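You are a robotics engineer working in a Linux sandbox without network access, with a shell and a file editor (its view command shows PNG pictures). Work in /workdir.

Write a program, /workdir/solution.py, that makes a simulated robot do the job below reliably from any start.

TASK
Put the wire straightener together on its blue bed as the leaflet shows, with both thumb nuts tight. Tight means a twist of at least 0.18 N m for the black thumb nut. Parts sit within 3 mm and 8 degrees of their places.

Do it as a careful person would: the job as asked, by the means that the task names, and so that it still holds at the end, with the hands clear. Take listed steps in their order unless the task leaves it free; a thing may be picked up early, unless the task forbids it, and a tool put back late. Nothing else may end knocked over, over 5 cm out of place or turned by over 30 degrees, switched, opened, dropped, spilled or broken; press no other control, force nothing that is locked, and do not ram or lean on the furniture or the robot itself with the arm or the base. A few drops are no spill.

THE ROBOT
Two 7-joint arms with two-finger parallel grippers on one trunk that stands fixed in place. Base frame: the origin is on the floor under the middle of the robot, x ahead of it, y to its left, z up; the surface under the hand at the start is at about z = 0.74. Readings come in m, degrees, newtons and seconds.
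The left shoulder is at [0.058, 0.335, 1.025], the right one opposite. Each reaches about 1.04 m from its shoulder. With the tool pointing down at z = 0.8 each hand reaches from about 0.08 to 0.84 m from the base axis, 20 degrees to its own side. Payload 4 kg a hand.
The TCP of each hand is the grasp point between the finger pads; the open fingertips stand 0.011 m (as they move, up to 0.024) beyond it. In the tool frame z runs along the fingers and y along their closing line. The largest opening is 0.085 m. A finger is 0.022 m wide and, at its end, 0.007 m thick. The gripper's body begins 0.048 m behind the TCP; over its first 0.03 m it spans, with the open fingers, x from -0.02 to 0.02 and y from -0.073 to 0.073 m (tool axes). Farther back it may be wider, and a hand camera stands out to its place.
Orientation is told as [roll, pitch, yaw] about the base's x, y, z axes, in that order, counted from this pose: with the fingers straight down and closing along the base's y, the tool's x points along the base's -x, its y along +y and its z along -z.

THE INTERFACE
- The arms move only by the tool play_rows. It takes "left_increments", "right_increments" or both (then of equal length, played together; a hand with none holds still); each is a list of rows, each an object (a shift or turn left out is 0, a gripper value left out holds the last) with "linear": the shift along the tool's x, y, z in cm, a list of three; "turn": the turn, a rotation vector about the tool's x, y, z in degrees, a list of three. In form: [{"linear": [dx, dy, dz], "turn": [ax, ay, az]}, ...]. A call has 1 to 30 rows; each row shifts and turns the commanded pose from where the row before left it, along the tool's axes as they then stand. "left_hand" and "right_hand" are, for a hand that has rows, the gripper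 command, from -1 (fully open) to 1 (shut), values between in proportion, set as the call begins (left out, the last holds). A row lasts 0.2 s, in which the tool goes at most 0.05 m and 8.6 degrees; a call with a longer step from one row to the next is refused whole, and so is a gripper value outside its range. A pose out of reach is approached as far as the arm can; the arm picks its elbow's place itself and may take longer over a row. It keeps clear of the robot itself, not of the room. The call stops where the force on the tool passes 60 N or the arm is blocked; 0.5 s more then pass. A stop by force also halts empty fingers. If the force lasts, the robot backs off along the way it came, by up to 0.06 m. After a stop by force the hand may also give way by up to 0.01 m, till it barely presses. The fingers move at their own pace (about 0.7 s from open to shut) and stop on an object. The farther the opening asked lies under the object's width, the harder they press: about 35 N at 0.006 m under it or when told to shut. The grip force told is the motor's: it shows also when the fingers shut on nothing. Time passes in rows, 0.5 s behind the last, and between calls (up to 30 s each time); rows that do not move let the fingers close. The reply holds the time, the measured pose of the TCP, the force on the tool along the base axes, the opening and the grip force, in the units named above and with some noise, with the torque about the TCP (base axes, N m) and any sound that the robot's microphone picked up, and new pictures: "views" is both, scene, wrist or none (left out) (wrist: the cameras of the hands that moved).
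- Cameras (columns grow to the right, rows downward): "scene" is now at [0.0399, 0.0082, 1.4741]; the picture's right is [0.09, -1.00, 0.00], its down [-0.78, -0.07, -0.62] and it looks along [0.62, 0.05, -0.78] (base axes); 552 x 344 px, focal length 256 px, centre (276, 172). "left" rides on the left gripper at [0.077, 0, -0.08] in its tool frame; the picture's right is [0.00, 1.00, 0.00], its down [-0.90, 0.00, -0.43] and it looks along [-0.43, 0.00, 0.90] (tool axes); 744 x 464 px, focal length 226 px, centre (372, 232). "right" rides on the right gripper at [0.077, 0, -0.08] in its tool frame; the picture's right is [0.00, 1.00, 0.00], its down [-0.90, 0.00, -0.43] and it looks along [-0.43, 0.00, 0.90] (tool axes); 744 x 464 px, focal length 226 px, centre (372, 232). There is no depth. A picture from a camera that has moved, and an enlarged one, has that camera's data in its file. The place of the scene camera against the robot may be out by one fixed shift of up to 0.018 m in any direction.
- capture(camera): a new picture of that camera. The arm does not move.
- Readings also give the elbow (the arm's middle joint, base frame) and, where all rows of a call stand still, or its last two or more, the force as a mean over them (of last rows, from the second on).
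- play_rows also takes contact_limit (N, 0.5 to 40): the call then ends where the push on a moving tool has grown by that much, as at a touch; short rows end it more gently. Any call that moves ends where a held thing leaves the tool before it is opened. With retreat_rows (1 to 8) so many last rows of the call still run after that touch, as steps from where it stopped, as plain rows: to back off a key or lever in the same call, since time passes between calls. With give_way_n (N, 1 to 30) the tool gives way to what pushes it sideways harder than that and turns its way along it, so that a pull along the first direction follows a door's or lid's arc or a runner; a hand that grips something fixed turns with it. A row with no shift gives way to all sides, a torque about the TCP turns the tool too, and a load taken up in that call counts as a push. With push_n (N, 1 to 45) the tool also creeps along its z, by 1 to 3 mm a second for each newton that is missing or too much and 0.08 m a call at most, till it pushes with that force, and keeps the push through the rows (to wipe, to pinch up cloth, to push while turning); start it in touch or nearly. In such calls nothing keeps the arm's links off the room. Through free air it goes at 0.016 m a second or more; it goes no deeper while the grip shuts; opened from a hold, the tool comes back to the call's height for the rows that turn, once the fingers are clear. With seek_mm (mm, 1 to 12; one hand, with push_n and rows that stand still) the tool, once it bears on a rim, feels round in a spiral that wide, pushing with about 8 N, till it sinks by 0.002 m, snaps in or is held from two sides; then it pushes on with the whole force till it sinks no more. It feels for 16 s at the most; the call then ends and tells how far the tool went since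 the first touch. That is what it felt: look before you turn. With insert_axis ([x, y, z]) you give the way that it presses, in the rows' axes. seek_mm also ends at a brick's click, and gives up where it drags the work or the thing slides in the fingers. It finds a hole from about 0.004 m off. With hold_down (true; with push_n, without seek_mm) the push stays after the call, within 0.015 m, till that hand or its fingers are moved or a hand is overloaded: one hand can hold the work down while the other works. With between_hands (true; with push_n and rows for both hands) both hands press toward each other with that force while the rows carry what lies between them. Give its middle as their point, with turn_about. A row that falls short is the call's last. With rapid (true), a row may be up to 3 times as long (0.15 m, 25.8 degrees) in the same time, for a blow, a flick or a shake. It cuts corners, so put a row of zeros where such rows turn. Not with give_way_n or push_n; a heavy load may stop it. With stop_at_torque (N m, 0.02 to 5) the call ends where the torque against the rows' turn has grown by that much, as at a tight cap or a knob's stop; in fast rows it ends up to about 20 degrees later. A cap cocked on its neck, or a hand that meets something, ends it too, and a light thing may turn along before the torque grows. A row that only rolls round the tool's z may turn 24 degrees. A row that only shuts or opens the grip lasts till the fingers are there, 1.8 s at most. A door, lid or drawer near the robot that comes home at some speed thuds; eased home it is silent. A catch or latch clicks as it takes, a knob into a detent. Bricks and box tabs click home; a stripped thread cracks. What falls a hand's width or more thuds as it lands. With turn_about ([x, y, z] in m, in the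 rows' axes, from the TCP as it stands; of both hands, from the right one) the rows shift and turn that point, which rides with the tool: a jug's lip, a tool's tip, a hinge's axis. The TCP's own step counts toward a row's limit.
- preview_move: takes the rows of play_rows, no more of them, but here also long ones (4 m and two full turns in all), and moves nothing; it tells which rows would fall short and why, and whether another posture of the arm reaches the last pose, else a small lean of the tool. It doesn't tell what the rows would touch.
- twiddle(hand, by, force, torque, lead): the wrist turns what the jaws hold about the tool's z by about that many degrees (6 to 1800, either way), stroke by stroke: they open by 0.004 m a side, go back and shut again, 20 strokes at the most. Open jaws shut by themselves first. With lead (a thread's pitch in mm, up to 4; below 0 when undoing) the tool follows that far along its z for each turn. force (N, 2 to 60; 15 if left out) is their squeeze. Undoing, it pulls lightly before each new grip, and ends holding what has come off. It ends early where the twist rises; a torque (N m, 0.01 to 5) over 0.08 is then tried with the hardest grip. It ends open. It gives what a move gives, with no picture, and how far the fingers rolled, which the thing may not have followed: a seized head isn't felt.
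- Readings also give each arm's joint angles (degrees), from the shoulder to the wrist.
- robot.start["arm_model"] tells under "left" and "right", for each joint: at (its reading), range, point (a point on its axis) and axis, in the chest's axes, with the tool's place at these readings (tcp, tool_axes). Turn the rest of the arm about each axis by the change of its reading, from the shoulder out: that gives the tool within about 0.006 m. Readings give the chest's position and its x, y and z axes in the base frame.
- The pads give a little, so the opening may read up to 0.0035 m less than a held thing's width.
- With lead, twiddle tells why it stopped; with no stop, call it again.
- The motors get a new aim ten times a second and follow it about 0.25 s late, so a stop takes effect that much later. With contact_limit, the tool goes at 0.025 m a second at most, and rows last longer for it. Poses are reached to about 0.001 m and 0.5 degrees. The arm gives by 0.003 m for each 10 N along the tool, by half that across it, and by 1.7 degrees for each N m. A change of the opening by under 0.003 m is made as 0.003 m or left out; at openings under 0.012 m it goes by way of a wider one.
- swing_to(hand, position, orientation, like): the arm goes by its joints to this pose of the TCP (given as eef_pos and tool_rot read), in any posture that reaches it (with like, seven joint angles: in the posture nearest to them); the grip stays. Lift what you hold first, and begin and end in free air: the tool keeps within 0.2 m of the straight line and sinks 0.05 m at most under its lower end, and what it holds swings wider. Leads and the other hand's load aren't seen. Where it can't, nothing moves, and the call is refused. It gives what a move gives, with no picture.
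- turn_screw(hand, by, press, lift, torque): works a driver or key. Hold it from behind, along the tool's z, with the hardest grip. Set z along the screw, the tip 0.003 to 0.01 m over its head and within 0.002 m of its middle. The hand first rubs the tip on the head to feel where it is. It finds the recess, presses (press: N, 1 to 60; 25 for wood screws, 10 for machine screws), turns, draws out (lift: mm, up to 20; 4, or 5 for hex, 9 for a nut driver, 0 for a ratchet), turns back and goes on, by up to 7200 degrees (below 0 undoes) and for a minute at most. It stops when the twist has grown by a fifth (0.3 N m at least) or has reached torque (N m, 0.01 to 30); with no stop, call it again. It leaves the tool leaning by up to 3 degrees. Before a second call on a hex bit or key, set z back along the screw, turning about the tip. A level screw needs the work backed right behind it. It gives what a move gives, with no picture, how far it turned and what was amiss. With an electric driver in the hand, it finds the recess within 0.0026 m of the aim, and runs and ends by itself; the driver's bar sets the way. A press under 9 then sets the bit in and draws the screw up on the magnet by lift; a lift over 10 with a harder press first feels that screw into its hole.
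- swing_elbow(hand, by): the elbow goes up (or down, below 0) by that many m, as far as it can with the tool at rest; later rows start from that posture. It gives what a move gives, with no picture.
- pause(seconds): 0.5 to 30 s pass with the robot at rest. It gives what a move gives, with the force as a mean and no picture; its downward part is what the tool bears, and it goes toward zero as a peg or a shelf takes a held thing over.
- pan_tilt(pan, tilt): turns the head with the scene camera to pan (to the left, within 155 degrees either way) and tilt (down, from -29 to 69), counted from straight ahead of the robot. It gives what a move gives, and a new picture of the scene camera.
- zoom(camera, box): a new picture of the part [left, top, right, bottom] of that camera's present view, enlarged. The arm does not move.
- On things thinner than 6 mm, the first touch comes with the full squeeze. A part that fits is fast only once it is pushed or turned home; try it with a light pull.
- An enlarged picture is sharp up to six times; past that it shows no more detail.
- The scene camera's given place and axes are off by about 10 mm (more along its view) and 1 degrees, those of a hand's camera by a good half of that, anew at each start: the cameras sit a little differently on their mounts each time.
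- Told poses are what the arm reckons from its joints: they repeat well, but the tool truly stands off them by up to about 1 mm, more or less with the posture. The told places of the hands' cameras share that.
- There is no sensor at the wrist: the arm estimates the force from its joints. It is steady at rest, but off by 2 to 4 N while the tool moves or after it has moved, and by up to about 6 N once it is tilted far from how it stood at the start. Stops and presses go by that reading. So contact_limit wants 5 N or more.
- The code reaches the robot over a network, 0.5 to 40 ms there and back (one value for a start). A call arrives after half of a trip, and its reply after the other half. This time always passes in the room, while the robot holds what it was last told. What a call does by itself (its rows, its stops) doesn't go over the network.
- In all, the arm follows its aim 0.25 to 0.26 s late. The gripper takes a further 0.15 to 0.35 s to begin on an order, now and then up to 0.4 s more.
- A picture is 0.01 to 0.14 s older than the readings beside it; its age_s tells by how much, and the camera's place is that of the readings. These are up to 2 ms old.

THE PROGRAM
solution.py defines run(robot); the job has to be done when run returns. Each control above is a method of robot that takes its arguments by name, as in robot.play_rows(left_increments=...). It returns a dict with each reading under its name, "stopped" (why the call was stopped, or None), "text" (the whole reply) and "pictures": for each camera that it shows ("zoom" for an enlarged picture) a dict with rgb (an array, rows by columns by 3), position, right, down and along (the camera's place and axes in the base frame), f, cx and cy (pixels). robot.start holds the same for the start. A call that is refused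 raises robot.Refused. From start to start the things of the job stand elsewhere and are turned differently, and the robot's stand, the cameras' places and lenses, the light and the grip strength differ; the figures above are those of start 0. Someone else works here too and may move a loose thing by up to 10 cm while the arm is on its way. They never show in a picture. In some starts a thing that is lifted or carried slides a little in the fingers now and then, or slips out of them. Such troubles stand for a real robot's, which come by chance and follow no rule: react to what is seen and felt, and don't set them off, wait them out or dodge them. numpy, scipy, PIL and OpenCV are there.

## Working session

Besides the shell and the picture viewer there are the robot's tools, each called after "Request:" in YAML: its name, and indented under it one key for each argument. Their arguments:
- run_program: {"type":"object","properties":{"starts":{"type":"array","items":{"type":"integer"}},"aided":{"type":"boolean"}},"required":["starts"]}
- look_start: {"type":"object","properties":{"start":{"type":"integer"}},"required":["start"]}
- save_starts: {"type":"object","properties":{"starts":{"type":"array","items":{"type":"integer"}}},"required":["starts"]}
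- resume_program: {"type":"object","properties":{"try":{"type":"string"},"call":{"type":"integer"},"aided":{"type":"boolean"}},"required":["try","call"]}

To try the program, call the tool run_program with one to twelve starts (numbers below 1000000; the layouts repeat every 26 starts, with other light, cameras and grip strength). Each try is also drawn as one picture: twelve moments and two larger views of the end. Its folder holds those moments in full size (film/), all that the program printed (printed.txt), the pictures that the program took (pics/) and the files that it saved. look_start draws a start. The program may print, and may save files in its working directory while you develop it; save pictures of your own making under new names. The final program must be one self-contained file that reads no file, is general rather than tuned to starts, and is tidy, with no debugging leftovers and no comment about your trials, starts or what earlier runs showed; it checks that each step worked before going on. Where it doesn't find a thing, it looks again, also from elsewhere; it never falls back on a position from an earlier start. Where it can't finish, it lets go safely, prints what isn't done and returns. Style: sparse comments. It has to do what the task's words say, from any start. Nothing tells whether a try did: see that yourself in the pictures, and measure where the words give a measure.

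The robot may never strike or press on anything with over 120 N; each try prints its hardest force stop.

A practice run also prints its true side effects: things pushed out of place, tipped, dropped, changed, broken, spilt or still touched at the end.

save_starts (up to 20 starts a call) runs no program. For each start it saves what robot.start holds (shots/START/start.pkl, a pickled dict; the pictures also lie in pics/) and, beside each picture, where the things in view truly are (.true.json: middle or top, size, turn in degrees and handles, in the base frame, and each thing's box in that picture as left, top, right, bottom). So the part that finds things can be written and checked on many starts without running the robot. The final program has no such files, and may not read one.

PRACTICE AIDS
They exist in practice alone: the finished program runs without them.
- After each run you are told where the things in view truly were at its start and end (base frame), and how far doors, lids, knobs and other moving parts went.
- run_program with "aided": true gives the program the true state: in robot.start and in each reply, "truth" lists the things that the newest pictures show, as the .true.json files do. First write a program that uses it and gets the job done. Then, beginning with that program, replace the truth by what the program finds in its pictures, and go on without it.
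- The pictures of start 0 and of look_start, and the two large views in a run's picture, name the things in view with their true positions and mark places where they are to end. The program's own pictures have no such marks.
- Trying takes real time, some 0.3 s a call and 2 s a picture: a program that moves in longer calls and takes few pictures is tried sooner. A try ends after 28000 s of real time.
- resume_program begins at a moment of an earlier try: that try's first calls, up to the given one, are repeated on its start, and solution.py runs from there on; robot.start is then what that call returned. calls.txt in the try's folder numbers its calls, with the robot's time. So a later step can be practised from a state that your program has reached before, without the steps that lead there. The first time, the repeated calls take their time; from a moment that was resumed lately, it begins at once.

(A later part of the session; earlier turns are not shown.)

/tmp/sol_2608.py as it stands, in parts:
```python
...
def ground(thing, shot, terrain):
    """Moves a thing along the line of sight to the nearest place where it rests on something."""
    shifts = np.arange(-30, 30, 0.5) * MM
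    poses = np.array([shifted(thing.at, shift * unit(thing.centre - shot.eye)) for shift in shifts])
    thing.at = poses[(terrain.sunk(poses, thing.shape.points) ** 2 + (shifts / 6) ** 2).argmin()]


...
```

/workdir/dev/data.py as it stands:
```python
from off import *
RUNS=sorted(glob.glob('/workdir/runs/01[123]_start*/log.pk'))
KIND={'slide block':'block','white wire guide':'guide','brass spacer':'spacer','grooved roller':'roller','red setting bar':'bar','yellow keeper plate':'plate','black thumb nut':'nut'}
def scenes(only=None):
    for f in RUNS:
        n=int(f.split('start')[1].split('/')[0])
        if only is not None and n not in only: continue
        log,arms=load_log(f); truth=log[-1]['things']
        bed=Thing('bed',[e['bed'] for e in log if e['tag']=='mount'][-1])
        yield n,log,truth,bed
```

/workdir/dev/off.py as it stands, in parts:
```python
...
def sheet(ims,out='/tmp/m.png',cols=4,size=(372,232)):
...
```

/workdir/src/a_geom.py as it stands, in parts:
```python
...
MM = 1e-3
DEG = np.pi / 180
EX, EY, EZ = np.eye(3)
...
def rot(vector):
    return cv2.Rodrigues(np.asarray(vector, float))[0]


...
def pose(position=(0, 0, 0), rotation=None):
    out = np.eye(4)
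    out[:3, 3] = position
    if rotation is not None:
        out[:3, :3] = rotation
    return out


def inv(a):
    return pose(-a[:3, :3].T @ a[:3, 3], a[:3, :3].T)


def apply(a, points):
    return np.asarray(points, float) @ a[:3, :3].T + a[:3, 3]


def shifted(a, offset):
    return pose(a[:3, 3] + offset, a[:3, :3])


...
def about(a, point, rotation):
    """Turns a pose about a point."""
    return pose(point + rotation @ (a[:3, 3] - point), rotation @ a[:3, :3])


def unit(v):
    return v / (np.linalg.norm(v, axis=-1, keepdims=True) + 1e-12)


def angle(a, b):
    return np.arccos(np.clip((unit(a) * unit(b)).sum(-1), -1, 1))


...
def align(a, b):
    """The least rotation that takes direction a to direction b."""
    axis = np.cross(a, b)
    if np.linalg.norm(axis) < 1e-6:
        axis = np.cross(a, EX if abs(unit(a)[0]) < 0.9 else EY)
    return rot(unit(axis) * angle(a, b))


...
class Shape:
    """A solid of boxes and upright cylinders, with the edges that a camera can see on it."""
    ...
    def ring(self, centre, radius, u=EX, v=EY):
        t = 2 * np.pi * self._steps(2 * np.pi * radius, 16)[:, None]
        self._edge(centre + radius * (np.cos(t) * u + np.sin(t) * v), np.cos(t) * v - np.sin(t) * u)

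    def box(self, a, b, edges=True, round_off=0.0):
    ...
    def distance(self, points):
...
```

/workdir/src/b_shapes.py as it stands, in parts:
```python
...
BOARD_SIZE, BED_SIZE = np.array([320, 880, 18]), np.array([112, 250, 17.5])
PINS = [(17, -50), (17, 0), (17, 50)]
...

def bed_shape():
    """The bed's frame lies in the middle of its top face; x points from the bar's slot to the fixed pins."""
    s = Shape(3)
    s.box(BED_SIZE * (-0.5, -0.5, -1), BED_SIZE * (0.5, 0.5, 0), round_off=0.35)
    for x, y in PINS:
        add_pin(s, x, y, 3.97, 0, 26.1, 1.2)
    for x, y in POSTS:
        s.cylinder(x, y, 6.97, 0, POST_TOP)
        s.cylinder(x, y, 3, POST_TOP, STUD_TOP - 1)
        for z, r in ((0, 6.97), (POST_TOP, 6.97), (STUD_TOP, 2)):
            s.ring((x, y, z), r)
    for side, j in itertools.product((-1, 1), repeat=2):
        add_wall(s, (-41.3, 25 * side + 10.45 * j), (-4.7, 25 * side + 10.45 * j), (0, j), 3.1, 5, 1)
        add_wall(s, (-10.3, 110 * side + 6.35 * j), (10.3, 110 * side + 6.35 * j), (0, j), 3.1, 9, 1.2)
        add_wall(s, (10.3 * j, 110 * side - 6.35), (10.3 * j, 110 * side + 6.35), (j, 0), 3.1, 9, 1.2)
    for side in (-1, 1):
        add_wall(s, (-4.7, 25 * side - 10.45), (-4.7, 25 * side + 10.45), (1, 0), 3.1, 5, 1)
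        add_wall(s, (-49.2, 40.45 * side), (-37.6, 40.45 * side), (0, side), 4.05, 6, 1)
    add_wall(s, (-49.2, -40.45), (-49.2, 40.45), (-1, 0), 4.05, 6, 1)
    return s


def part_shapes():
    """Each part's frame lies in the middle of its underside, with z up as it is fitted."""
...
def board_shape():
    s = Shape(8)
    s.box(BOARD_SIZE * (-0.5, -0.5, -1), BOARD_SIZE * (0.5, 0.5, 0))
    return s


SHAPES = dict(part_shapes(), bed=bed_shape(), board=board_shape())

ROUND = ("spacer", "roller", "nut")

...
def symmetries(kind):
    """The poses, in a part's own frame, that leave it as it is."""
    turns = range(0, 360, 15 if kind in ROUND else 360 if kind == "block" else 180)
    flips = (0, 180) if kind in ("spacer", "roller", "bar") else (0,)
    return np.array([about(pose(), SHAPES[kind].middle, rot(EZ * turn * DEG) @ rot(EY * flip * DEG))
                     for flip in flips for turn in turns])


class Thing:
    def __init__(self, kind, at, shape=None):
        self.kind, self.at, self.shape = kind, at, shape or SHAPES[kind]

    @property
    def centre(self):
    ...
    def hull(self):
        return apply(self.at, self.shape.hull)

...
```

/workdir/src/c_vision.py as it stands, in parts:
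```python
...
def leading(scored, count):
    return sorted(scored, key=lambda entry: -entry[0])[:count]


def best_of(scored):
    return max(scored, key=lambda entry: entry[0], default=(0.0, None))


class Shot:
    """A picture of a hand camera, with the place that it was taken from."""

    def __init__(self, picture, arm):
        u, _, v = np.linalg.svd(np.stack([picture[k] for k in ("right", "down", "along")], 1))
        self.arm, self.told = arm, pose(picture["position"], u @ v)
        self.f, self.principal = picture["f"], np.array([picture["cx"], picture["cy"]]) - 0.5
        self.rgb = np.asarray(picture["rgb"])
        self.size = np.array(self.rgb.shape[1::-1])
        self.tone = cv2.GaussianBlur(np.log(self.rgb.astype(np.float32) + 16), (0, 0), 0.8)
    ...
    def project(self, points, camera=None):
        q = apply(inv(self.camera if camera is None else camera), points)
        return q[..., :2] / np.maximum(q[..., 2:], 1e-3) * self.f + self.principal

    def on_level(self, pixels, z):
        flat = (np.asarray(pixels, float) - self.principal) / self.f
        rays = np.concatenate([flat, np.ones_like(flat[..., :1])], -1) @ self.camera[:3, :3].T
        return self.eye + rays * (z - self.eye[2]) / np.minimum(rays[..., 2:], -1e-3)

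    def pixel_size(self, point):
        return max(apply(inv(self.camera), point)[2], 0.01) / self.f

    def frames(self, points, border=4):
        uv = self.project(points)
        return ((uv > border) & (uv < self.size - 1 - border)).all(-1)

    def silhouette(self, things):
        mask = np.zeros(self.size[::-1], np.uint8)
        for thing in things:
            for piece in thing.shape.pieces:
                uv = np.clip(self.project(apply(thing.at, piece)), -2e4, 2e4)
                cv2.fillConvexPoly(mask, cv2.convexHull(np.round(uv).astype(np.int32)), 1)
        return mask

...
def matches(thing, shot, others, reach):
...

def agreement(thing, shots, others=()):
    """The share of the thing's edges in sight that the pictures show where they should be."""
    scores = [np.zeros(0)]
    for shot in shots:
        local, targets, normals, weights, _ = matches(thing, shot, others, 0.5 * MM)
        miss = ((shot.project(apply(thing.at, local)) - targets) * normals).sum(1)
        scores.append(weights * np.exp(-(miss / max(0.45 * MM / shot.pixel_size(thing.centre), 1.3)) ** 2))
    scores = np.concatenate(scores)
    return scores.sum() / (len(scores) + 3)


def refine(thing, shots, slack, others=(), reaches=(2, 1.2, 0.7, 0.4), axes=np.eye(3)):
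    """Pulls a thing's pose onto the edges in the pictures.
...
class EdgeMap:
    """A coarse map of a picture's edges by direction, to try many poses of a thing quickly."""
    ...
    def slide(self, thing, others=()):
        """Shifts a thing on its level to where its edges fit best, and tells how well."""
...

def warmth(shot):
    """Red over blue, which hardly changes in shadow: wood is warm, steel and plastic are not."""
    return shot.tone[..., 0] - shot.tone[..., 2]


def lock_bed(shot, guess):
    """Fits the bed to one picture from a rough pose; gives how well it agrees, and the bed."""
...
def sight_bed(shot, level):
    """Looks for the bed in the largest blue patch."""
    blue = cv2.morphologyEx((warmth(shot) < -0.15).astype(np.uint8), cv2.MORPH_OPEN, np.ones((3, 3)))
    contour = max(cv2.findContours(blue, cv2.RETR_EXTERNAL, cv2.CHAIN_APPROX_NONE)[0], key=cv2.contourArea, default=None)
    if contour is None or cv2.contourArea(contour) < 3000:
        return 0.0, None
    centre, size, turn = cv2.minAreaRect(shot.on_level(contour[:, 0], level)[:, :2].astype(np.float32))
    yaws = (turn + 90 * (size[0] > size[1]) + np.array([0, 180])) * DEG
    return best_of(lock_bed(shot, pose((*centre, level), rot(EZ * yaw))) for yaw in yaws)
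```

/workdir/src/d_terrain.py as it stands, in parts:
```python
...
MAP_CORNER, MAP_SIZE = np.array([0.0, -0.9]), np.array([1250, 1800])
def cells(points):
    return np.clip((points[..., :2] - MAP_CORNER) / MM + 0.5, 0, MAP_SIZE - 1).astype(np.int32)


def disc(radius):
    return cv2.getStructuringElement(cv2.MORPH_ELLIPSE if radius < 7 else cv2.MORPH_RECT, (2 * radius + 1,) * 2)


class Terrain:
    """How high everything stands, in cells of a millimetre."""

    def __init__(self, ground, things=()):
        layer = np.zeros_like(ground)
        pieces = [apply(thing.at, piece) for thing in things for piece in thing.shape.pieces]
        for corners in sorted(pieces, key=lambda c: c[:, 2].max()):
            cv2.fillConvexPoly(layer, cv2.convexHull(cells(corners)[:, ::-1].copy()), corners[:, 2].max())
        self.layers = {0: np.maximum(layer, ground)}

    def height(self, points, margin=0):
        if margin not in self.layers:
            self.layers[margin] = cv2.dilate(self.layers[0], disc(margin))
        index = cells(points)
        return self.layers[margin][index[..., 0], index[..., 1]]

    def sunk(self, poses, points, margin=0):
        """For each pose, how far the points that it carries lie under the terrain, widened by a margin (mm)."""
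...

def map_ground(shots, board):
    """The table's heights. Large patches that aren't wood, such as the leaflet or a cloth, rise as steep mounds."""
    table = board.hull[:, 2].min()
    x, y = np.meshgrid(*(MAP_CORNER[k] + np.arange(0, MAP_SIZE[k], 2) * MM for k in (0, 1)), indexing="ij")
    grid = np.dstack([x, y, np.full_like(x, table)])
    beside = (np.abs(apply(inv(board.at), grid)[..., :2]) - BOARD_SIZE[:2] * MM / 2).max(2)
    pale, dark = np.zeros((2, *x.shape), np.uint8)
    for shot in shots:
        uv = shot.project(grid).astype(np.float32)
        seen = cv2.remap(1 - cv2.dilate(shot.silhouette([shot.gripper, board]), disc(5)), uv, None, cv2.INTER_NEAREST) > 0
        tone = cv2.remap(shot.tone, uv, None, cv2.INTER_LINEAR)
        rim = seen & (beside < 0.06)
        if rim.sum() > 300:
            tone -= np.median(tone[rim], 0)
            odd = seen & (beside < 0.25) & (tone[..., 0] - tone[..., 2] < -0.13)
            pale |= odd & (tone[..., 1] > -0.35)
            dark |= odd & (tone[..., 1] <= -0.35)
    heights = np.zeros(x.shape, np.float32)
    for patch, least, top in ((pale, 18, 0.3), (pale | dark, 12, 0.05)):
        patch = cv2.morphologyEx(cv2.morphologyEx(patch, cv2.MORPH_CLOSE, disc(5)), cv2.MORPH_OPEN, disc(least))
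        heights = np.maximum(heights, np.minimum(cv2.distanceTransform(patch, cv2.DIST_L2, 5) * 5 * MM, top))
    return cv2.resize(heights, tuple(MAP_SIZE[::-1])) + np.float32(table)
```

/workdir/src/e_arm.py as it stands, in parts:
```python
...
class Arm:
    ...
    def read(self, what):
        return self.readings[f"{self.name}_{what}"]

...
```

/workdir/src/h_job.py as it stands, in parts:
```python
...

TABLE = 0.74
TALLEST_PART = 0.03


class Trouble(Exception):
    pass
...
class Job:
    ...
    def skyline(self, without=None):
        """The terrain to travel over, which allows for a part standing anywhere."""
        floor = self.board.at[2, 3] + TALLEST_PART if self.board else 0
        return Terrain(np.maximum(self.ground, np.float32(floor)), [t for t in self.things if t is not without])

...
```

```bash
cd /workdir && cat > src/f_find.py <<'E'


# ---------------------------------------------------------------- finding the parts

TABLE = 0.74
TALLEST_PART = 0.03
COUNTS = {"block": 2, "bar": 1, "spacer": 3, "roller": 5, "guide": 2, "plate": 1, "nut": 2}


@functools.lru_cache(6)
def colours(shot, board, bed):
    """Which pixels differ from the table, board or bed behind them, and each pixel's tint against the board's."""
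    red, green, blue = np.moveaxis(shot.tone, 2, 0)
    tint = cv2.GaussianBlur(np.dstack([red - blue, green - (red + blue) / 2, (red + green + blue) / 3]), (0, 0), 0.8)
    free, on_board, on_bed = (shot.silhouette([thing]) > 0 for thing in (shot.gripper, board, bed))
    free, pixel = ~free, shot.ground_pixel(board.at[2, 3])
    foreign, wood = free.copy(), np.array([0.45, 0, 4.7])
    for region, tolerance, usual in ((on_bed, (0.33, 0.12), (-0.85, 0, 0)),
                                     (~on_board, (0.09, 0.06), (-0.14, 0.05, 0.42)),
                                     (on_board & ~on_bed, (0.13, 0.07), (0, 0, 0))):
        if (region & free).sum() < 50:
            continue
        middle = np.median(tint[region & free][::5], 0)
        if (region & free).mean() > 0.15 or region is on_bed:
            wood = middle - usual
        small = cv2.resize((tint - middle) * (region & free)[..., None], tuple(shot.size // 6), interpolation=cv2.INTER_AREA)
        drift = cv2.medianBlur(np.clip(small * 100 + 128, 0, 255).astype(np.uint8), min(int(0.01 / pixel), 60) * 2 + 1)
        off = tint - middle - (cv2.resize(drift, tuple(shot.size)) - np.float32(128)) / 100
        odd = ((off[..., :2] / tolerance) ** 2).sum(2) + (off[..., 2] / np.where(off[..., 2] > 0, 0.45, 0.9)) ** 2 > 1
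        foreign &= odd | ~widened(region, 2 * MM / pixel)
    return foreign, tint - np.float32(wood)


def looks_like(kind, tint):
    warm, green, bright = np.moveaxis(tint, -1, 0)
    brass = (warm > 0.15) & (green > 0.08)
    grey = (warm < -0.08) & (np.abs(green) < 0.2)
    return {"bar": green < -0.2, "spacer": brass, "plate": brass, "guide": grey & (bright > 0.1),
            "nut": grey & (bright < 0.25) | brass}.get(kind, grey)


@functools.cache
def orientations(kind, tumbled):
    """Distinct rotations of a part: flat on any of its faces, or else at any slant."""
    gap = 3 * MM / SHAPES[kind].radius
    if tumbled and kind != "plate":
        pool, gap = Rotation.random(9000, random_state=1).as_matrix(), max(1.3 * gap, 14 * DEG)
    else:
        ups = [EZ] if kind == "plate" else [EZ, -EZ, EX, -EX, EY, -EY]
        pool = np.array([rot(EZ * yaw * DEG) @ align(up, EZ) for up in ups for yaw in range(360)])
    return distinct(kind, pool, gap)


def distinct(kind, pool, gap):
    kept = []
    while len(pool):
        kept.append(pool[0])
        same = (pool[0] @ symmetries(kind)[:, :3, :3]).reshape(-1, 9)
        pool = pool[(pool.reshape(-1, 9) @ same.T).max(1) < 1 + 2 * np.cos(gap)]
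    return kept


def twin(thing):
    """The part turned the other way round, where little but a pin, boss or hole tells the two apart."""
    axis, pivot = {"block": (EZ, 5), "guide": (EY, 15), "nut": (EY, 9.8), "plate": (EY, 3)}[thing.kind]
    return Thing(thing.kind, thing.at @ about(pose(), EZ * pivot * MM, rot(axis * np.pi)))


def preference(thing, rival, shots, others):
    """How much better the pictures show the edges in which a pose differs from its rival."""
    shares = []
    for a, b in ((thing, rival), (rival, thing)):
        scores = [np.zeros(0)]
        for shot in shots:
            local, score = edge_scores(a, shot, others)
            apart = np.linalg.norm(apply(a.at, local)[:, None] - apply(b.at, b.shape.edges(apply(inv(b.at), shot.eye))[0]), axis=2)
            scores.append(score[apart.min(1, initial=1) > 1.2 * MM])
        scores = np.concatenate(scores)
        shares.append(scores.sum() / (len(scores) + 4))
    return shares[0] - shares[1]


class Bench:
    """All that is known of the table and the things on it."""

    def __init__(self):
        self.ground = np.full(MAP_SIZE, TABLE + 0.09, np.float32)
        self.bed = self.board = None
        self.loose, self.fitted = [], []

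    @property
    def things(self):
        return [thing for thing in (self.board, self.bed, *self.loose, *self.fitted) if thing]

    def missing(self, kind):
        return COUNTS[kind] - sum(thing.kind == kind for thing in self.things)

    def terrain(self, without=None):
        return Terrain(self.ground, [thing for thing in self.things if thing is not without])

    def skyline(self):
        """The terrain to travel over, which allows for a part standing anywhere."""
        floor = self.board.at[2, 3] + TALLEST_PART if self.board else 0
        return Terrain(np.maximum(self.ground, np.float32(floor)), self.things)

    def footing(self):
        """What a loose part can lie on."""
        return Terrain(np.full_like(self.ground, self.board.hull[:, 2].min()), [self.board, self.bed, *self.fitted])

    def colours(self, shot):
        return colours(shot, self.board, self.bed)

    def unexplained(self, shot):
        foreign, _ = self.colours(shot)
        known = shot.silhouette([Thing("pins", self.bed.at), *self.loose, *self.fitted])
        return foreign & ~widened(known, 2.5 * MM / shot.ground_pixel(self.board.at[2, 3]))

    def spots(self, shot):
        """Middles and areas of the small patches that nothing accounts for, those on the board first."""
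        level = self.board.at[2, 3]
        pixel, mask = shot.ground_pixel(level), self.unexplained(shot)
        yellow = looks_like("plate", self.colours(shot)[1]) & (shot.silhouette([self.board]) > 0)
        bulk = opened(filled(mask & ~widened(yellow, 2)), 22 * MM / pixel)
        mask = opened(mask & ~widened(bulk, 1), 2.2 * MM / pixel)
        _, _, stats, middles = cv2.connectedComponentsWithStats(mask.astype(np.uint8))
        footing, found = self.footing(), []
        for area, middle in zip(stats[1:, cv2.CC_STAT_AREA] * pixel ** 2, middles[1:]):
            spot = shot.on_level(middle, footing.height(shot.on_level(middle, level)) + 8 * MM)
            found.append((np.clip(self.board.shape.distance(apply(inv(self.board.at), [spot]))[0], 0.02, 1), spot, area))
        return [entry[1:] for entry in sorted(found, key=lambda e: (e[0], -e[2])) if entry[2] > 50 * MM ** 2]

    def merit(self, thing, shots):
        """How well a pose explains the pictures: edges in place, the right colour within, and none of it around."""
        shares = []
        for shot in shots:
            pixel = shot.pixel_size(thing.centre)
            right = looks_like(thing.kind, self.colours(shot)[1]) & self.unexplained(shot)
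            body, hidden = shot.silhouette([thing]) > 0, shot.silhouette([shot.gripper]) > 0
            rim = widened(body, 5 * MM / pixel) & ~widened(body, 1.5 * MM / pixel) & ~hidden
            inside = right[body & ~hidden].sum() / ((body & ~hidden).sum() + 1)
            shares.append(np.sqrt(inside) * (1 - right[rim].sum() / (rim.sum() + 1)))
        return agreement(thing, shots, self.things) * np.mean(shares)

    def fits(self, kind, shots, spot, tumbled):
        """The best poses of a kind of part near a spot in the first picture."""
        edges, tries = EdgeMap(shots[0], spot, 0.9 * MM, 12 * MM), []
        for rotation in orientations(kind, tumbled):
            thing = Thing(kind, pose(spot - rotation @ SHAPES[kind].middle, rotation))
            tries.append((edges.slide(thing), thing))
        things = [thing for _, thing in leading(tries, 24 if tumbled else 6)]
        footing, others, tilt = self.footing(), self.things, 12 if tumbled else 0.1
        for thing in things:
            refine(thing, shots[:1], (8, 8, 12, tilt, tilt, 12), others, (4, 3, 2) if kind == "plate" else (2, 1.5, 1))
            sink = 4
            if kind != "plate":
                sink = 4 if tumbled else 0.1
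                self.lower(thing, shots[0], footing)
            refine(thing, shots, (4, 4, sink, tilt, tilt, 8), others, (2.5, 1.5, 1, 0.7, 0.4))
            thing.tumbled = tumbled
        return things

    @staticmethod
    def lower(thing, shot, footing):
        """Moves a thing along the line of sight to the nearest place where it rests on something."""
        shifts = np.arange(-30, 30, 0.25) * MM
        poses = np.array([shifted(thing.at, shift * unit(thing.centre - shot.eye)) for shift in shifts])
        thing.at = poses[(footing.sunk(poses, thing.shape.points, -2) ** 2 + (shifts / 30) ** 2).argmin()]

    def recognise(self, shots, spot, tumbled=False):
        """The part that best explains a spot in the pictures, with its merit."""
        first = shots[0]
        close = widened(first.silhouette([Thing("spacer", pose(spot - SHAPES["spacer"].middle))]), 8 * MM / first.pixel_size(spot))
        tints = self.colours(first)[1][close & self.unexplained(first)]
        kinds = [kind for kind in COUNTS if looks_like(kind, tints).sum() > 0.3 * len(tints) + 20]
        found = [thing for kind in kinds for thing in self.fits(kind, shots, spot, tumbled)]
        best = [thing for _, thing in leading([(agreement(thing, shots, self.things), thing) for thing in found], 10)]
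        return best_of((self.merit(thing, shots), thing) for thing in best)
E
python3 - <<'E'
import re
p='/workdir/src/c_vision.py'; s=open(p).read()
s=s.replace('''    def frames(self, points, border=4):''','''    def ground_pixel(self, level):
        return self.pixel_size(self.on_level(self.size / 2, level))

    def frames(self, points, border=4):''')
s=s.replace('''def agreement(thing, shots, others=()):
    """The share of the thing's edges in sight that the pictures show where they should be."""
    scores = [np.zeros(0)]
    for shot in shots:
        local, targets, normals, weights, _ = matches(thing, shot, others, 0.5 * MM)
        miss = ((shot.project(apply(thing.at, local)) - targets) * normals).sum(1)
        scores.append(weights * np.exp(-(miss / max(0.45 * MM / shot.pixel_size(thing.centre), 1.3)) ** 2))
    scores = np.concatenate(scores)
    return scores.sum() / (len(scores) + 3)
''','''def edge_scores(thing, shot, others):
    local, targets, normals, weights, _ = matches(thing, shot, others, 0.5 * MM)
    miss = ((shot.project(apply(thing.at, local)) - targets) * normals).sum(1)
    return local, weights * np.exp(-(miss / max(0.45 * MM / shot.pixel_size(thing.centre), 1.3)) ** 2)


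def agreement(thing, shots, others=()):
    """The share of the thing's edges in sight that the pictures show where they should be."""
    scores = np.concatenate([edge_scores(thing, shot, others)[1] for shot in shots])
    return scores.sum() / (len(scores) + 3)
''')
s=s.replace('''class Shot:
''','''def disc(radius):
    radius = max(int(round(radius)), 1)
    return cv2.getStructuringElement(cv2.MORPH_ELLIPSE if radius < 16 else cv2.MORPH_RECT, (2 * radius + 1,) * 2)


def widened(mask, radius):
    return cv2.dilate(mask.astype(np.uint8), disc(radius)) > 0


def opened(mask, radius):
    return cv2.morphologyEx(mask.astype(np.uint8), cv2.MORPH_OPEN, disc(radius)) > 0


def filled(mask):
    """A mask without its holes, but for those that make up a good part of the picture."""
    _, labels, stats, _ = cv2.connectedComponentsWithStats((~mask).astype(np.uint8), connectivity=4)
    return mask | (stats[:, cv2.CC_STAT_AREA] < 0.01 * mask.size)[labels]


class Shot:
''')
open(p,'w').write(s)
p='/workdir/src/d_terrain.py'; s=open(p).read()
s=s.replace('''def disc(radius):
    return cv2.getStructuringElement(cv2.MORPH_ELLIPSE if radius < 7 else cv2.MORPH_RECT, (2 * radius + 1,) * 2)


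''','')
s=s.replace("self.layers[margin] = cv2.dilate(self.layers[0], disc(margin))","self.layers[margin] = (cv2.dilate if margin > 0 else cv2.erode)(self.layers[0], disc(abs(margin)))")
open(p,'w').write(s)
p='/workdir/src/b_shapes.py'; s=open(p).read()
s=s.replace('''def bed_shape():
    """The bed's frame lies in the middle of its top face; x points from the bar's slot to the fixed pins."""
    s = Shape(3)
    s.box(BED_SIZE * (-0.5, -0.5, -1), BED_SIZE * (0.5, 0.5, 0), round_off=0.35)
    for x, y in PINS:''','''def pins_shape():
    s = Shape(3)
    for x, y in PINS:''')
s=s.replace('''            s.ring((x, y, z), r)
    for side, j in''','''            s.ring((x, y, z), r)
    return s


def bed_shape():
    """The bed's frame lies in the middle of its top face; x points from the bar's slot to the fixed pins."""
    s = pins_shape()
    s.box(BED_SIZE * (-0.5, -0.5, -1), BED_SIZE * (0.5, 0.5, 0), round_off=0.35)
    for side, j in''')
s=s.replace("SHAPES = dict(part_shapes(), bed=bed_shape(), board=board_shape())\n\n","SHAPES = dict(part_shapes(), bed=bed_shape(), pins=pins_shape(), board=board_shape())\n")
s=s.replace("self.kind, self.at, self.shape = kind, at, shape or SHAPES[kind]\n","self.kind, self.at, self.shape = kind, at, shape or SHAPES[kind]\n        self.tumbled = False\n")
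open(p,'w').write(s)
p='/workdir/src/h_job.py'; s=open(p).read()
s=s.replace("TABLE = 0.74\nTALLEST_PART = 0.03\n\n\n","")
open(p,'w').write(s)
E
cat > dev/e4.py <<'E'
from data import *
import time
only=tuple(map(int,sys.argv[1:])) or None
ims=[]
for n,log,truth,bed in scenes(only):
    W=[e['shot'] for e in log if e['tag']=='wide']; Z=[e['shot'] for e in log if e['tag']=='zoom']
    B=Bench(); B.bed=bed; B.board=Thing('board',shifted(bed.at,-EZ*.0175)); refine(B.board,W,(30,30,0.05,0.02,0.02,2),reaches=(15,8,4,2,1))
    C=np.array([t['centre'] for t in truth]); t0=time.time(); rep=[]; good=[]
    for w in W:
        im=w.rgb.copy(); im[B.unexplained(w)]//=2
        for spot,area in B.spots(w):
            if np.linalg.norm((spot-w.eye)[:2])>0.36: continue
            cv2.circle(im,tuple(int(v) for v in w.project(spot)),9,(255,0,255),1)
            zs=[z for z in Z if np.allclose(z.told,w.told,atol=2e-3) and z.frames(spot+0.025*np.array([[1,1,0],[-1,-1,0],[1,-1,0],[-1,1,0]])).all()]
            k=np.linalg.norm(C-spot,axis=1).argmin() if len(C) else None
            near=k is not None and np.linalg.norm(C[k]-spot)<0.025
            if not zs:
                if not near: rep.append(f'?{spot[:2].round(2)}a{area/1e-6:.0f}')
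                continue
            if any(np.linalg.norm(t.centre-spot)<0.015 for t in B.loose): continue
            m,th=B.recognise(zs[:1],spot)
            ok=near and th is not None and KIND[truth[k]['name']]==th.kind and np.linalg.norm(C[k]-th.centre)<0.004 and abs(angle(th.at[:3,2],EZ)/DEG-truth[k]['tilt'])%(180 if th.kind in('spacer','roller','bar') else 360)<5
            if ok: good.append((th.kind,round(m,2))); B.loose.append(th)
            else: rep.append(f"\n   {'WRONG' if near else 'false'} {spot[:2].round(3)} a{area/1e-6:.0f} {th and th.kind} m{m:.2f} " + (f"true {truth[k]['name']} {truth[k]['tilt']} err {th and ((th.centre-C[k])*1000).round(0)}" if near else ''))
        ims.append(im)
    print(n,len(good),'of',len(C),round(time.time()-t0),'s low:',[(k,float(m)) for k,m in good if m<.45],*rep)
sheet(ims[:6],cols=2,size=(744,464))
E
cd dev && time python3 e4.py 0 6
```

```text
0 9 of 16 25 s low: [] ?[ 0.69 -0.35]a2894 ?[ 0.71 -0.2 ]a2200 
   WRONG [ 0.534 -0.159] a626 guide m0.78 true white wire guide 0 err [ 1. -0.  1.] 
   false [0.667 0.002] a463 block m0.04  ?[0.61 0.14]a156 
   false [0.667 0.1  ] a150 block m0.03  ?[ 0.67 -0.09]a98 ?[0.79 0.13]a91 ?[ 0.79 -0.  ]a300 
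   false [ 0.56  -0.033] a1659 roller m0.06  ?[0.84 0.06]a95 ?[ 0.67 -0.  ]a454 ?[ 0.67 -0.08]a130 ?[0.67 0.05]a51 ?[ 0.56 -0.05]a2930 
   false [ 0.828 -0.178] a2858 roller m0.12  ?[ 0.52 -0.51]a68 ?[ 0.59 -0.54]a5569 ?[ 0.64 -0.55]a673 ?[ 0.48 -0.55]a400 ?[ 0.49 -0.57]a154 ?[ 0.54 -0.58]a734 ?[0.6  0.14]a665 ?[0.67 0.01]a111 ?[0.67 0.13]a64 ?[ 0.62 -0.12]a60 ?[ 0.55 -0.02]a3159 ?[0.56 0.13]a191 ?[0.79 0.12]a862 ?[0.81 0.2 ]a1460
6 13 of 16 45 s low: [] ?[ 0.69 -0.38]a4498 ?[ 0.71 -0.24]a1476 
   false [ 0.546 -0.046] a1269 nut m0.14  
   false [ 0.665 -0.069] a725 block m0.05  
   WRONG [ 0.496 -0.14 ] a610 guide m0.60 true white wire guide 0 err [-1.  0. -0.] 
   false [ 0.592 -0.168] a369 nut m0.16  
   false [0.739 0.02 ] a369 spacer m0.66  
   false [0.665 0.038] a178 block m0.13  
   false [0.608 0.091] a158 roller m0.13  
   false [0.665 0.078] a99 nut m0.11  
   false [ 0.786 -0.05 ] a363 guide m0.25  
   false [0.805 0.032] a2462 block m0.18  ?[0.74 0.02]a801 ?[ 0.67 -0.07]a368 ?[0.61 0.09]a247 ?[ 0.66 -0.02]a220 ?[ 0.44 -0.05]a162 ?[0.63 0.09]a162 ?[ 0.67 -0.13]a131 
   WRONG [ 0.782 -0.301] a120 nut m0.33 true black thumb nut 53 err [1. 5. 0.] 
   false [ 0.665 -0.294] a72 block m0.09  ?[ 0.55 -0.06]a3729 ?[ 0.79 -0.06]a478 ?[0.6  0.05]a516 
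   false [ 0.799 -0.217] a1103 guide m0.26  
   false [ 0.807 -0.267] a1162 None m0.00  ?[ 0.57 -0.55]a8280 ?[ 0.67 -0.  ]a192 ?[ 0.67 -0.07]a159 ?[ 0.56 -0.05]a3801 ?[0.79 0.08]a712 ?[0.81 0.15]a1590
real	1m11.186s
user	1m10.824s
sys	0m0.868s
```

View /tmp/m.png

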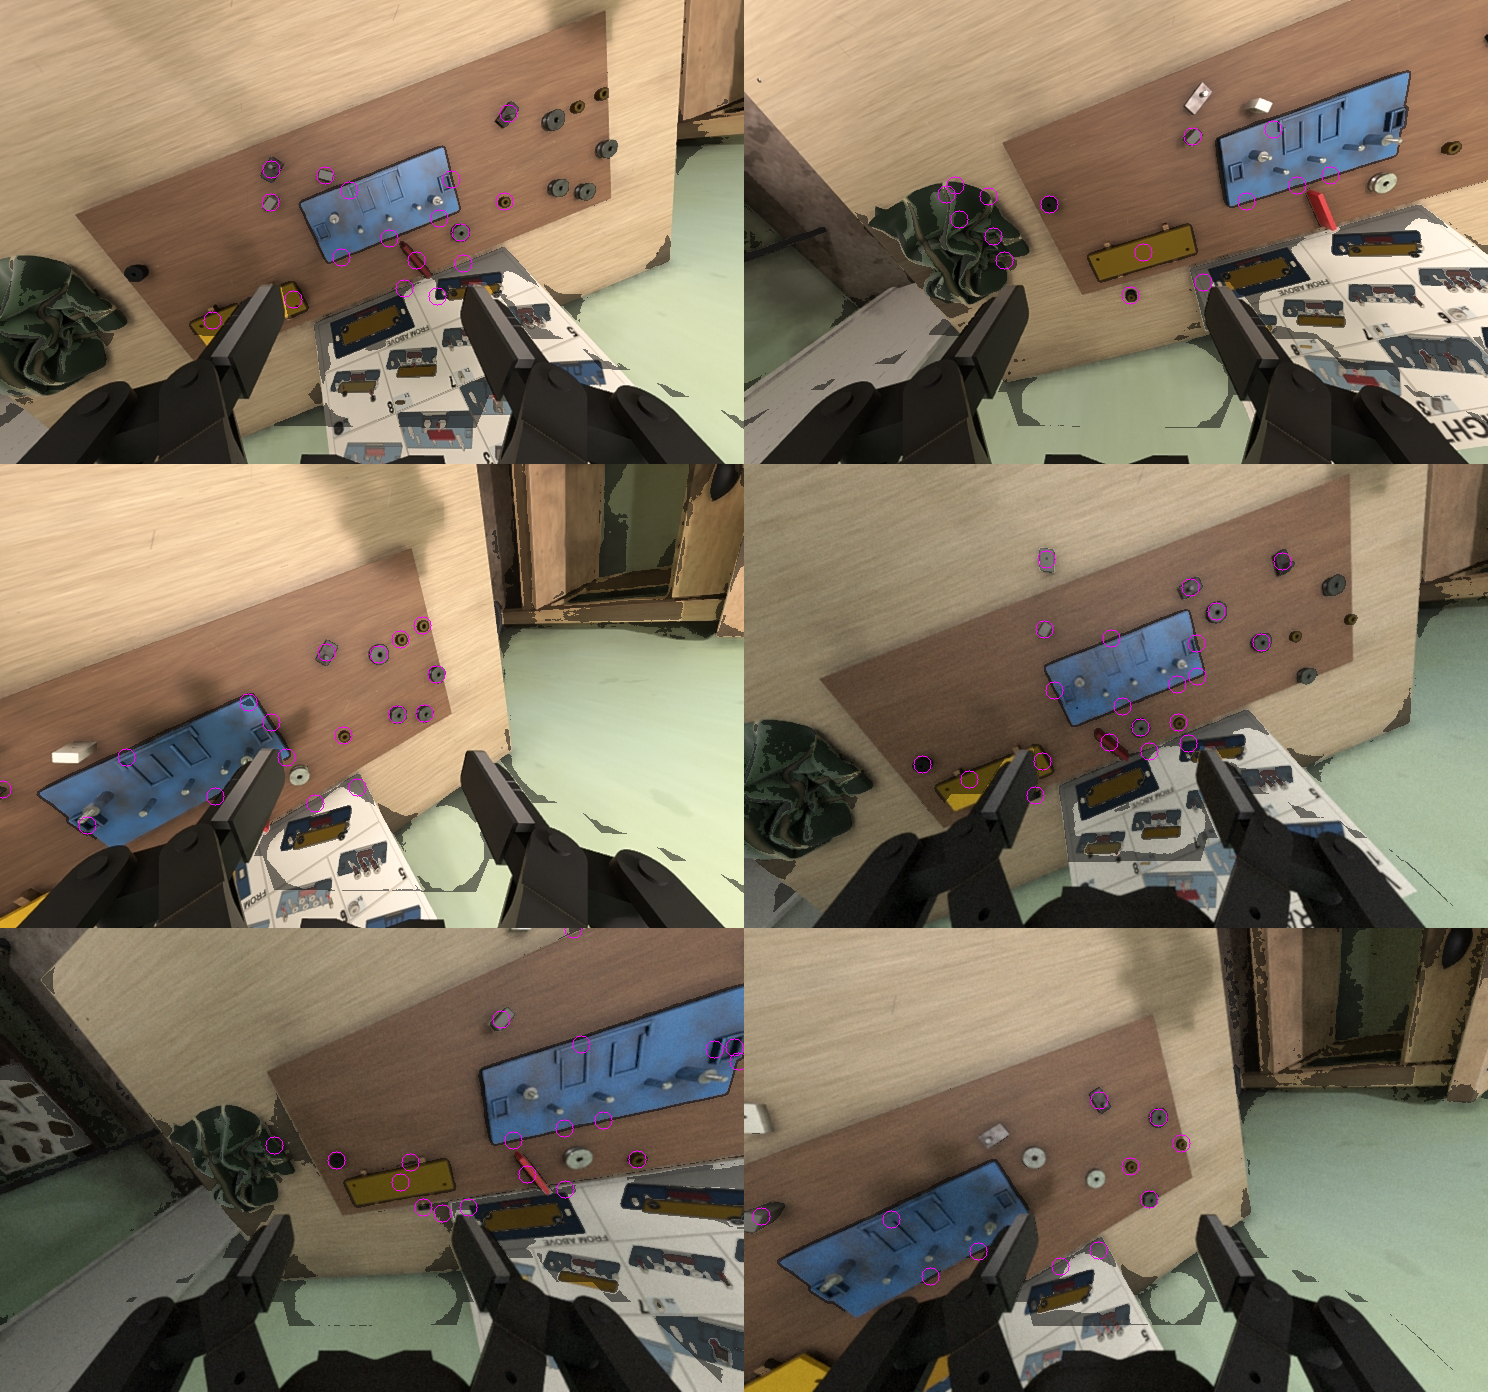

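```bash
cd /workdir && python3 - <<'E'
p='/workdir/src/d_terrain.py'; s=open(p).read()
i=s.index('def map_ground')
s=s[:i]+'''def map_ground(shots, board):
    """The table's heights. Large patches that aren't wood, such as the leaflet or a cloth, rise as steep mounds."""
    table = board.hull[:, 2].min()
    x, y = np.meshgrid(*(MAP_CORNER[k] + np.arange(0, MAP_SIZE[k], 2) * MM for k in (0, 1)), indexing="ij")
    grid = np.dstack([x, y, np.full_like(x, table)])
    beside = (np.abs(apply(inv(board.at), grid)[..., :2]) - BOARD_SIZE[:2] * MM / 2).max(2)
    views, odd, pale = np.zeros((3, *x.shape))
    for shot in shots:
        uv = shot.project(grid).astype(np.float32)
        clear = ~widened(shot.silhouette([shot.gripper]), 8) & ~widened(shot.silhouette([board]), 1)
        seen = (cv2.remap(clear.astype(np.uint8), uv, None, cv2.INTER_NEAREST) > 0) & (beside < 0.3)
        tint = cv2.remap(shot.tint, uv, None, cv2.INTER_LINEAR)
        if (seen & (beside < 0.05)).sum() > 300:
            tint -= np.median(tint[seen & (beside < 0.05)], 0)
            weight = seen / ((grid - shot.eye) ** 2).sum(2) ** 2
            views += weight
            odd += weight * (((tint[..., :2] / (0.13, 0.09)) ** 2).sum(2) > 1)
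            pale += weight * ((tint[..., 0] < -0.13) & (tint[..., 2] > -0.3))
    patches = opened(filled(~opened(odd <= 0.5 * views, 1)), 9)
    heights = np.minimum(cv2.distanceTransform(patches.astype(np.uint8), cv2.DIST_L2, 5) * 4 * MM, 0.05)
    card = np.zeros(x.shape, np.uint8)
    _, labels = cv2.connectedComponents(opened(patches, 20).astype(np.uint8))
    for label in range(1, labels.max() + 1):
        if (pale > 0.5 * views)[labels == label].mean() > 0.3:
            cv2.fillConvexPoly(card, cv2.convexHull(cv2.findNonZero((labels == label).astype(np.uint8))), 1)
    heights = np.maximum(heights, np.minimum(cv2.distanceTransform(card, cv2.DIST_L2, 5) * 5 * MM, 0.3))
    return cv2.resize(heights, tuple(MAP_SIZE[::-1])) + np.float32(table)
'''
open(p,'w').write(s)
p='/workdir/src/c_vision.py'; s=open(p).read()
s=s.replace('''    @property
    def eye(self):''','''    @property
    def tint(self):
        """Warmth (red over blue), greenness and brightness; the first two hardly change in shadow."""
        red, green, blue = np.moveaxis(cv2.GaussianBlur(self.tone, (0, 0), 0.7), 2, 0)
        return np.dstack([red - blue, green - (red + blue) / 2, (red + green + blue) / 3])

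    @property
    def eye(self):''')
s=s.replace('''def warmth(shot):
    """Red over blue, which hardly changes in shadow: wood is warm, steel and plastic are not."""
    return shot.tone[..., 0] - shot.tone[..., 2]


''','')
s=s.replace("blue = cv2.morphologyEx((warmth(shot) < -0.15).astype(np.uint8), cv2.MORPH_OPEN, np.ones((3, 3)))","blue = opened(shot.tint[..., 0] < -0.15, 1).astype(np.uint8)")
open(p,'w').write(s)
p='/workdir/src/f_find.py'; s=open(p).read()
s=s.replace('''    red, green, blue = np.moveaxis(shot.tone, 2, 0)
    tint = cv2.GaussianBlur(np.dstack([red - blue, green - (red + blue) / 2, (red + green + blue) / 3]), (0, 0), 0.8)
''','')
s=s.replace('''    free, pixel = ~free, shot.ground_pixel(board.at[2, 3])
    foreign, wood = free.copy(), np.array([0.45, 0, 4.7])''','''    free, pixel, tint = ~free, shot.ground_pixel(board.at[2, 3]), shot.tint
    foreign, wood = free & ~(widened(on_bed, 2) & widened(~on_bed, 2)), np.array([0.45, 0, 4.7])''')
open(p,'w').write(s)
E
cat > dev/e5.py <<'E'
from data import *
ims=[]
for n,log,truth,bed in scenes():
    W=[e['shot'] for e in log if e['tag']=='wide']
    board=Thing('board',shifted(bed.at,-EZ*.0175)); refine(board,W,(30,30,0.05,0.02,0.02,2),reaches=(15,8,4,2,1))
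    G=map_ground(W,board); H=Terrain(G,[board,bed]).layers[0]-G.min()
    im=cv2.applyColorMap(np.clip(np.sqrt(np.maximum(H,0)/0.3)*255,0,255).astype('u1'),cv2.COLORMAP_TURBO)[...,::-1].copy()
    for t in truth: cv2.circle(im,tuple(int(v) for v in cells(np.array(t['centre']))[::-1]),13,(255,255,255),2)
    ims.append((im[::-1,::-1][50:1050,100:1700].copy(),str(n)))
sheet(ims,cols=3,size=(512,320))
E
cd dev && time python3 e5.py
```

```text
real	0m7.859s
user	0m6.493s
sys	0m1.857s
```

View /tmp/m.png

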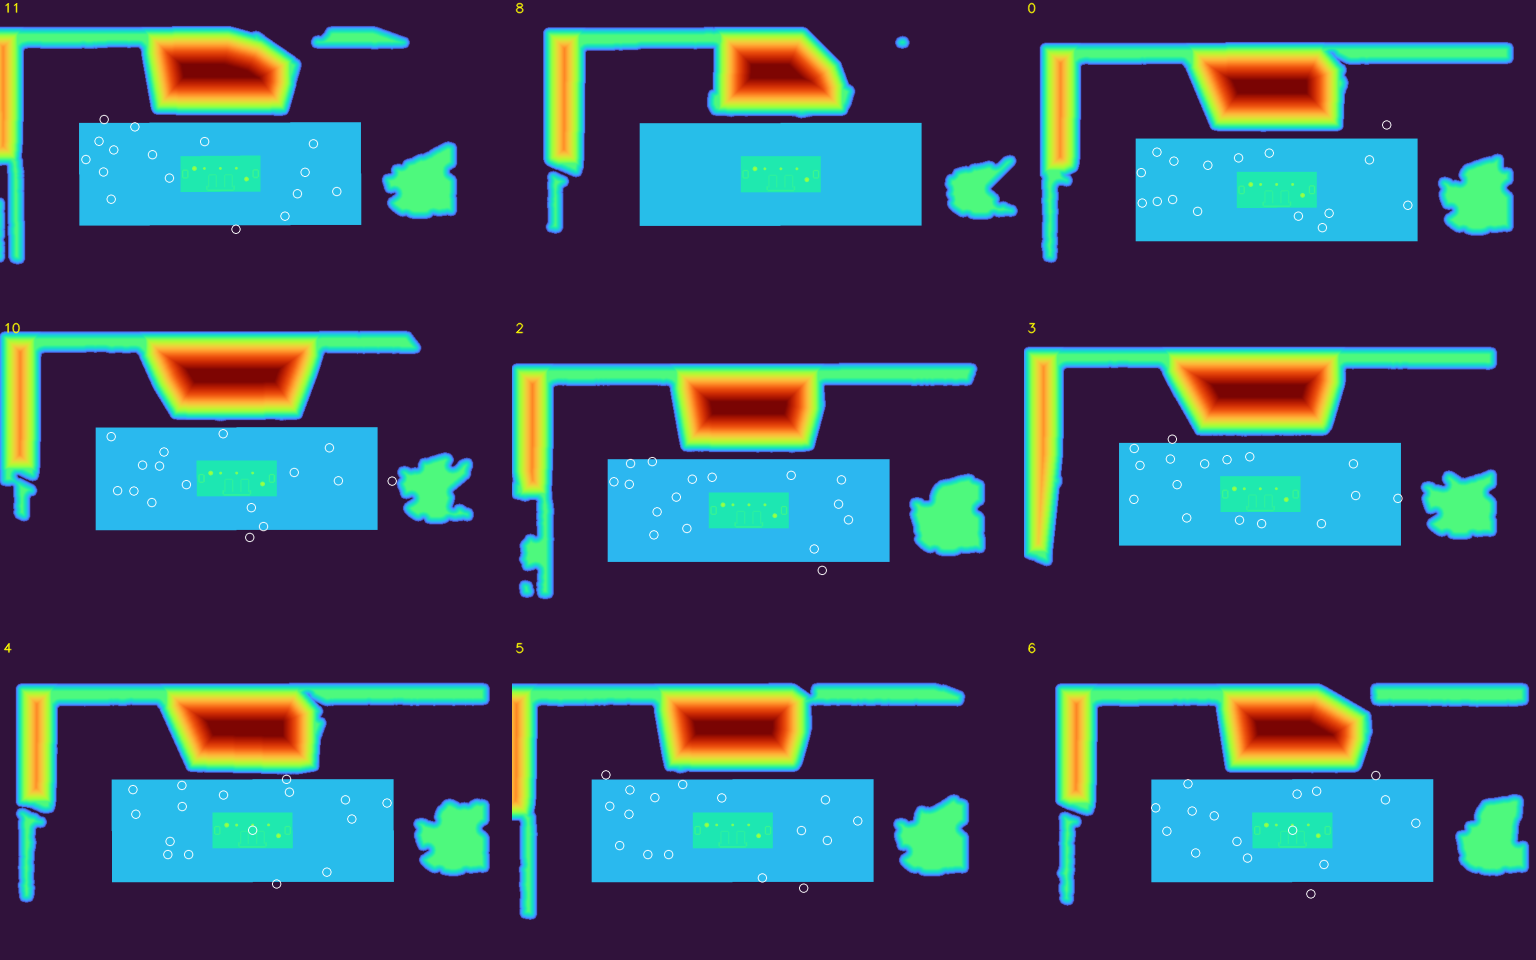

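```bash
cd /workdir/dev && cat > e6.py <<'E'
from data import *
for n,log,truth,bed in scenes((4,6)):
    print(n,len(truth),[t for t in truth if t['name'] not in KIND])
E
python3 e6.py; grep -il "bed" ../shots/*/pics/*.true.json | head -3; tail -25 ../runs/008_start12/printed.txt | cut -c1-220
```

```text
4 16 [{'name': 'blue straightener bed', 'centre': [0.605, 0.01, 0.788], 'size': [0.25, 0.112, 0.06], 'yaw': -90.0, 'tilt': 0, 'foot_top_z': [0.758, 0.817]}]
6 16 [{'name': 'blue straightener bed', 'centre': [0.605, -0.04, 0.788], 'size': [0.25, 0.112, 0.06], 'yaw': -90.0, 'tilt': 0, 'foot_top_z': [0.758, 0.817]}]
../shots/4/pics/000_left.true.json
../shots/4/pics/000_right.true.json
../shots/4/pics/000_scene.true.json
left_gripper_width: 0.0367
left_grasp_force: 0.0
left_joint angles: [-50.1, 19.2, -59.1, 102.5, 17.8, 68.2, 120.7]
left_elbow: [0.1389, 0.438, 1.424]
right_eef_pos: [0.6376, -0.0716, 0.8416]
right_tool_rot: [0.0, -0.2, -90.0]
right_contact_force: [2.8, -0.9, -0.7]
right_mean force: [2.72, -0.89, 0.86]
right_wrist_torque: [0.17, 0.36, -0.2]
right_gripper_width: 0.0
right_grasp_force: 21.4
right_joint angles: [23.4, 54.5, -1.6, 57.7, 1.7, 67.9, 65.0]
right_elbow: [0.376, -0.1988, 1.2699]
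chest position: [-0.0001, 0.0, 1.0249]
chest axes: [[1.0, 0.0, 0.0], [0.0, 1.0, 0.0], [0.0, 0.0, 1.0]]
head pan, tilt: [-1.0, 50.0]
fingers rolled: 0.0
strokes: 0
stopped: the jaws are shut, and hold nothing
time: 129.4
{'stopped': 'the jaws are shut, and hold nothing', 'time': 129.4, 'fingers rolled': 0.0, 'strokes': 0, 'truth': [{'name': 'slide block', 'centre': [0.6, 0.403, 0.771], 'size': [0.02, 0.036, 0.026], 'yaw': 120.0, 'tilt': 
 tw t 129.4 pos [637.6 -71.6 841.6] [-0.4 -0.6  5.5] w 0.0 F [2.5, -0.9, -1.5] g 21.8 the jaws are shut, and hold nothing
time: 131.5
{'stopped': 'the jaws are shut, and hold nothing', 'time': 131.5, 'fingers rolled': 0.0, 'strokes': 0, 'truth': [{'name': 'slide block', 'centre': [0.6, 0.403, 0.771], 'size': [0.02, 0.036, 0.026], 'yaw': 120.0, 'tilt': 
 tw t 131.5 pos [637.6 -71.6 841.7] [-0.4 -0.6  5.6] w 0.0 F [2.6, -0.9, -1.5] g 22.0 the jaws are shut, and hold nothing
```

```bash
cd /workdir && python3 - <<'E'
p='/workdir/src/f_find.py'; s=open(p).read()
i=s.index('    def spots(self, shot):'); j=s.index('    def merit(')
s=s[:i]+'''    def spots(self, shot):
        """The middles of the patches that nothing accounts for, those on the board first."""
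        level, table = self.board.at[2, 3], self.ground.min()
        pixel, footing = shot.ground_pixel(level), self.footing()
        behind = shot.on_level(np.dstack(np.indices(shot.size[::-1])[::-1]), table)
        mound = (Terrain(self.ground).height(behind) > table + MM) & (shot.silhouette([self.board]) == 0)
        mask = opened(self.unexplained(shot) & ~mound, 3 * MM / pixel)
        _, _, stats, middles = cv2.connectedComponentsWithStats(mask.astype(np.uint8))
        found = []
        for area, middle in zip(stats[1:, cv2.CC_STAT_AREA] * pixel ** 2, middles[1:]):
            spot = shot.on_level(middle, footing.height(shot.on_level(middle, level)) + 8 * MM)
            astray = self.board.shape.distance(apply(inv(self.board.at), [spot]))[0]
            if area > 60 * MM ** 2 and astray < 0.25:
                found.append((-max(astray, 0.03) / 0.1 + min(area / (250 * MM ** 2), 1), spot))
        return [spot for _, spot in leading(found, 20)]

'''+s[j:]
open(p,'w').write(s)
p='/workdir/dev/e4.py'; s=open(p).read()
s=s.replace("    C=np.array","    B.ground=map_ground(W,B.board); truth=[t for t in truth if t['name'] in KIND]\n    C=np.array")
s=s.replace("for spot,area in B.spots(w):","for spot in B.spots(w):").replace("a{area/1e-6:.0f}","")
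open(p,'w').write(s)
E
cd dev && (python3 e4.py 0 6 2 3 > /tmp/o1.txt; cp /tmp/m.png /tmp/m1.png) & cd /workdir/dev; python3 e4.py 4 5 10 11 > /tmp/o2.txt; wait; cat /tmp/o1.txt /tmp/o2.txt
```

```text
0 9 of 16 19 s low: [] 
   WRONG [ 0.535 -0.159]  guide m0.78 true white wire guide 0 err [ 1. -0.  1.] ?[ 0.71 -0.2 ] ?[ 0.69 -0.35] ?[ 0.65 -0.54] ?[ 0.54 -0.51] ?[0.56 0.13]
2 10 of 16 18 s low: [] 
   false [ 0.706 -0.149]  plate m0.19  ?[ 0.69 -0.28] ?[ 0.65 -0.49] ?[0.56 0.18] 
   false [0.774 0.372]  roller m0.61  ?[ 0.62 -0.07] ?[0.55 0.12]
3 16 of 16 25 s low: [] ?[ 0.76 -0.18] ?[ 0.69 -0.49]
6 13 of 15 23 s low: [] 
   WRONG [ 0.496 -0.14 ]  guide m0.60 true white wire guide 0 err [-1.  0. -0.] 
   false [0.739 0.02 ]  spacer m0.66  ?[ 0.71 -0.24] ?[ 0.69 -0.38] ?[0.74 0.02] 
   false [ 0.796 -0.27 ]  None m0.00  ?[0.6  0.05] ?[ 0.57 -0.52] ?[ 0.44 -0.05] ?[0.61 0.09]
11 14 of 16 25 s low: [] 
   WRONG [0.49  0.062]  block m0.24 true slide block 50 err [12.  0. -9.] ?[ 0.76 -0.11] ?[ 0.72 -0.23] ?[ 0.68 -0.4 ] ?[0.47 0.08] ?[ 0.69 -0.44] ?[0.61 0.23] ?[0.69 0.23]
10 9 of 16 16 s low: [] 
   WRONG [ 0.554 -0.027]  guide m0.71 true white wire guide 0 err [-1.  0. -1.] ?[ 0.81 -0.16] ?[ 0.64 -0.45]
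4 13 of 15 25 s low: [] 
   WRONG [ 0.432 -0.067]  guide m0.57 true white wire guide 0 err [ 3.  1. 18.] ?[ 0.7  -0.21] 
   WRONG [ 0.473 -0.221]  guide m0.71 true white wire guide 0 err [-0. -1. -0.] ?[ 0.59 -0.44] ?[ 0.64 -0.54] ?[0.56 0.13] 
   false [0.775 0.262]  spacer m0.35 
5 14 of 16 23 s low: [] 
   WRONG [0.455 0.015]  guide m0.71 true white wire guide 0 err [-1. -0. -1.] ?[ 0.71 -0.1 ] ?[ 0.68 -0.24] ?[ 0.64 -0.44] ?[ 0.54 -0.41] ?[0.56 0.22] ?[0.55 0.18] ?[0.65 0.23] ?[ 0.6  -0.02]
```

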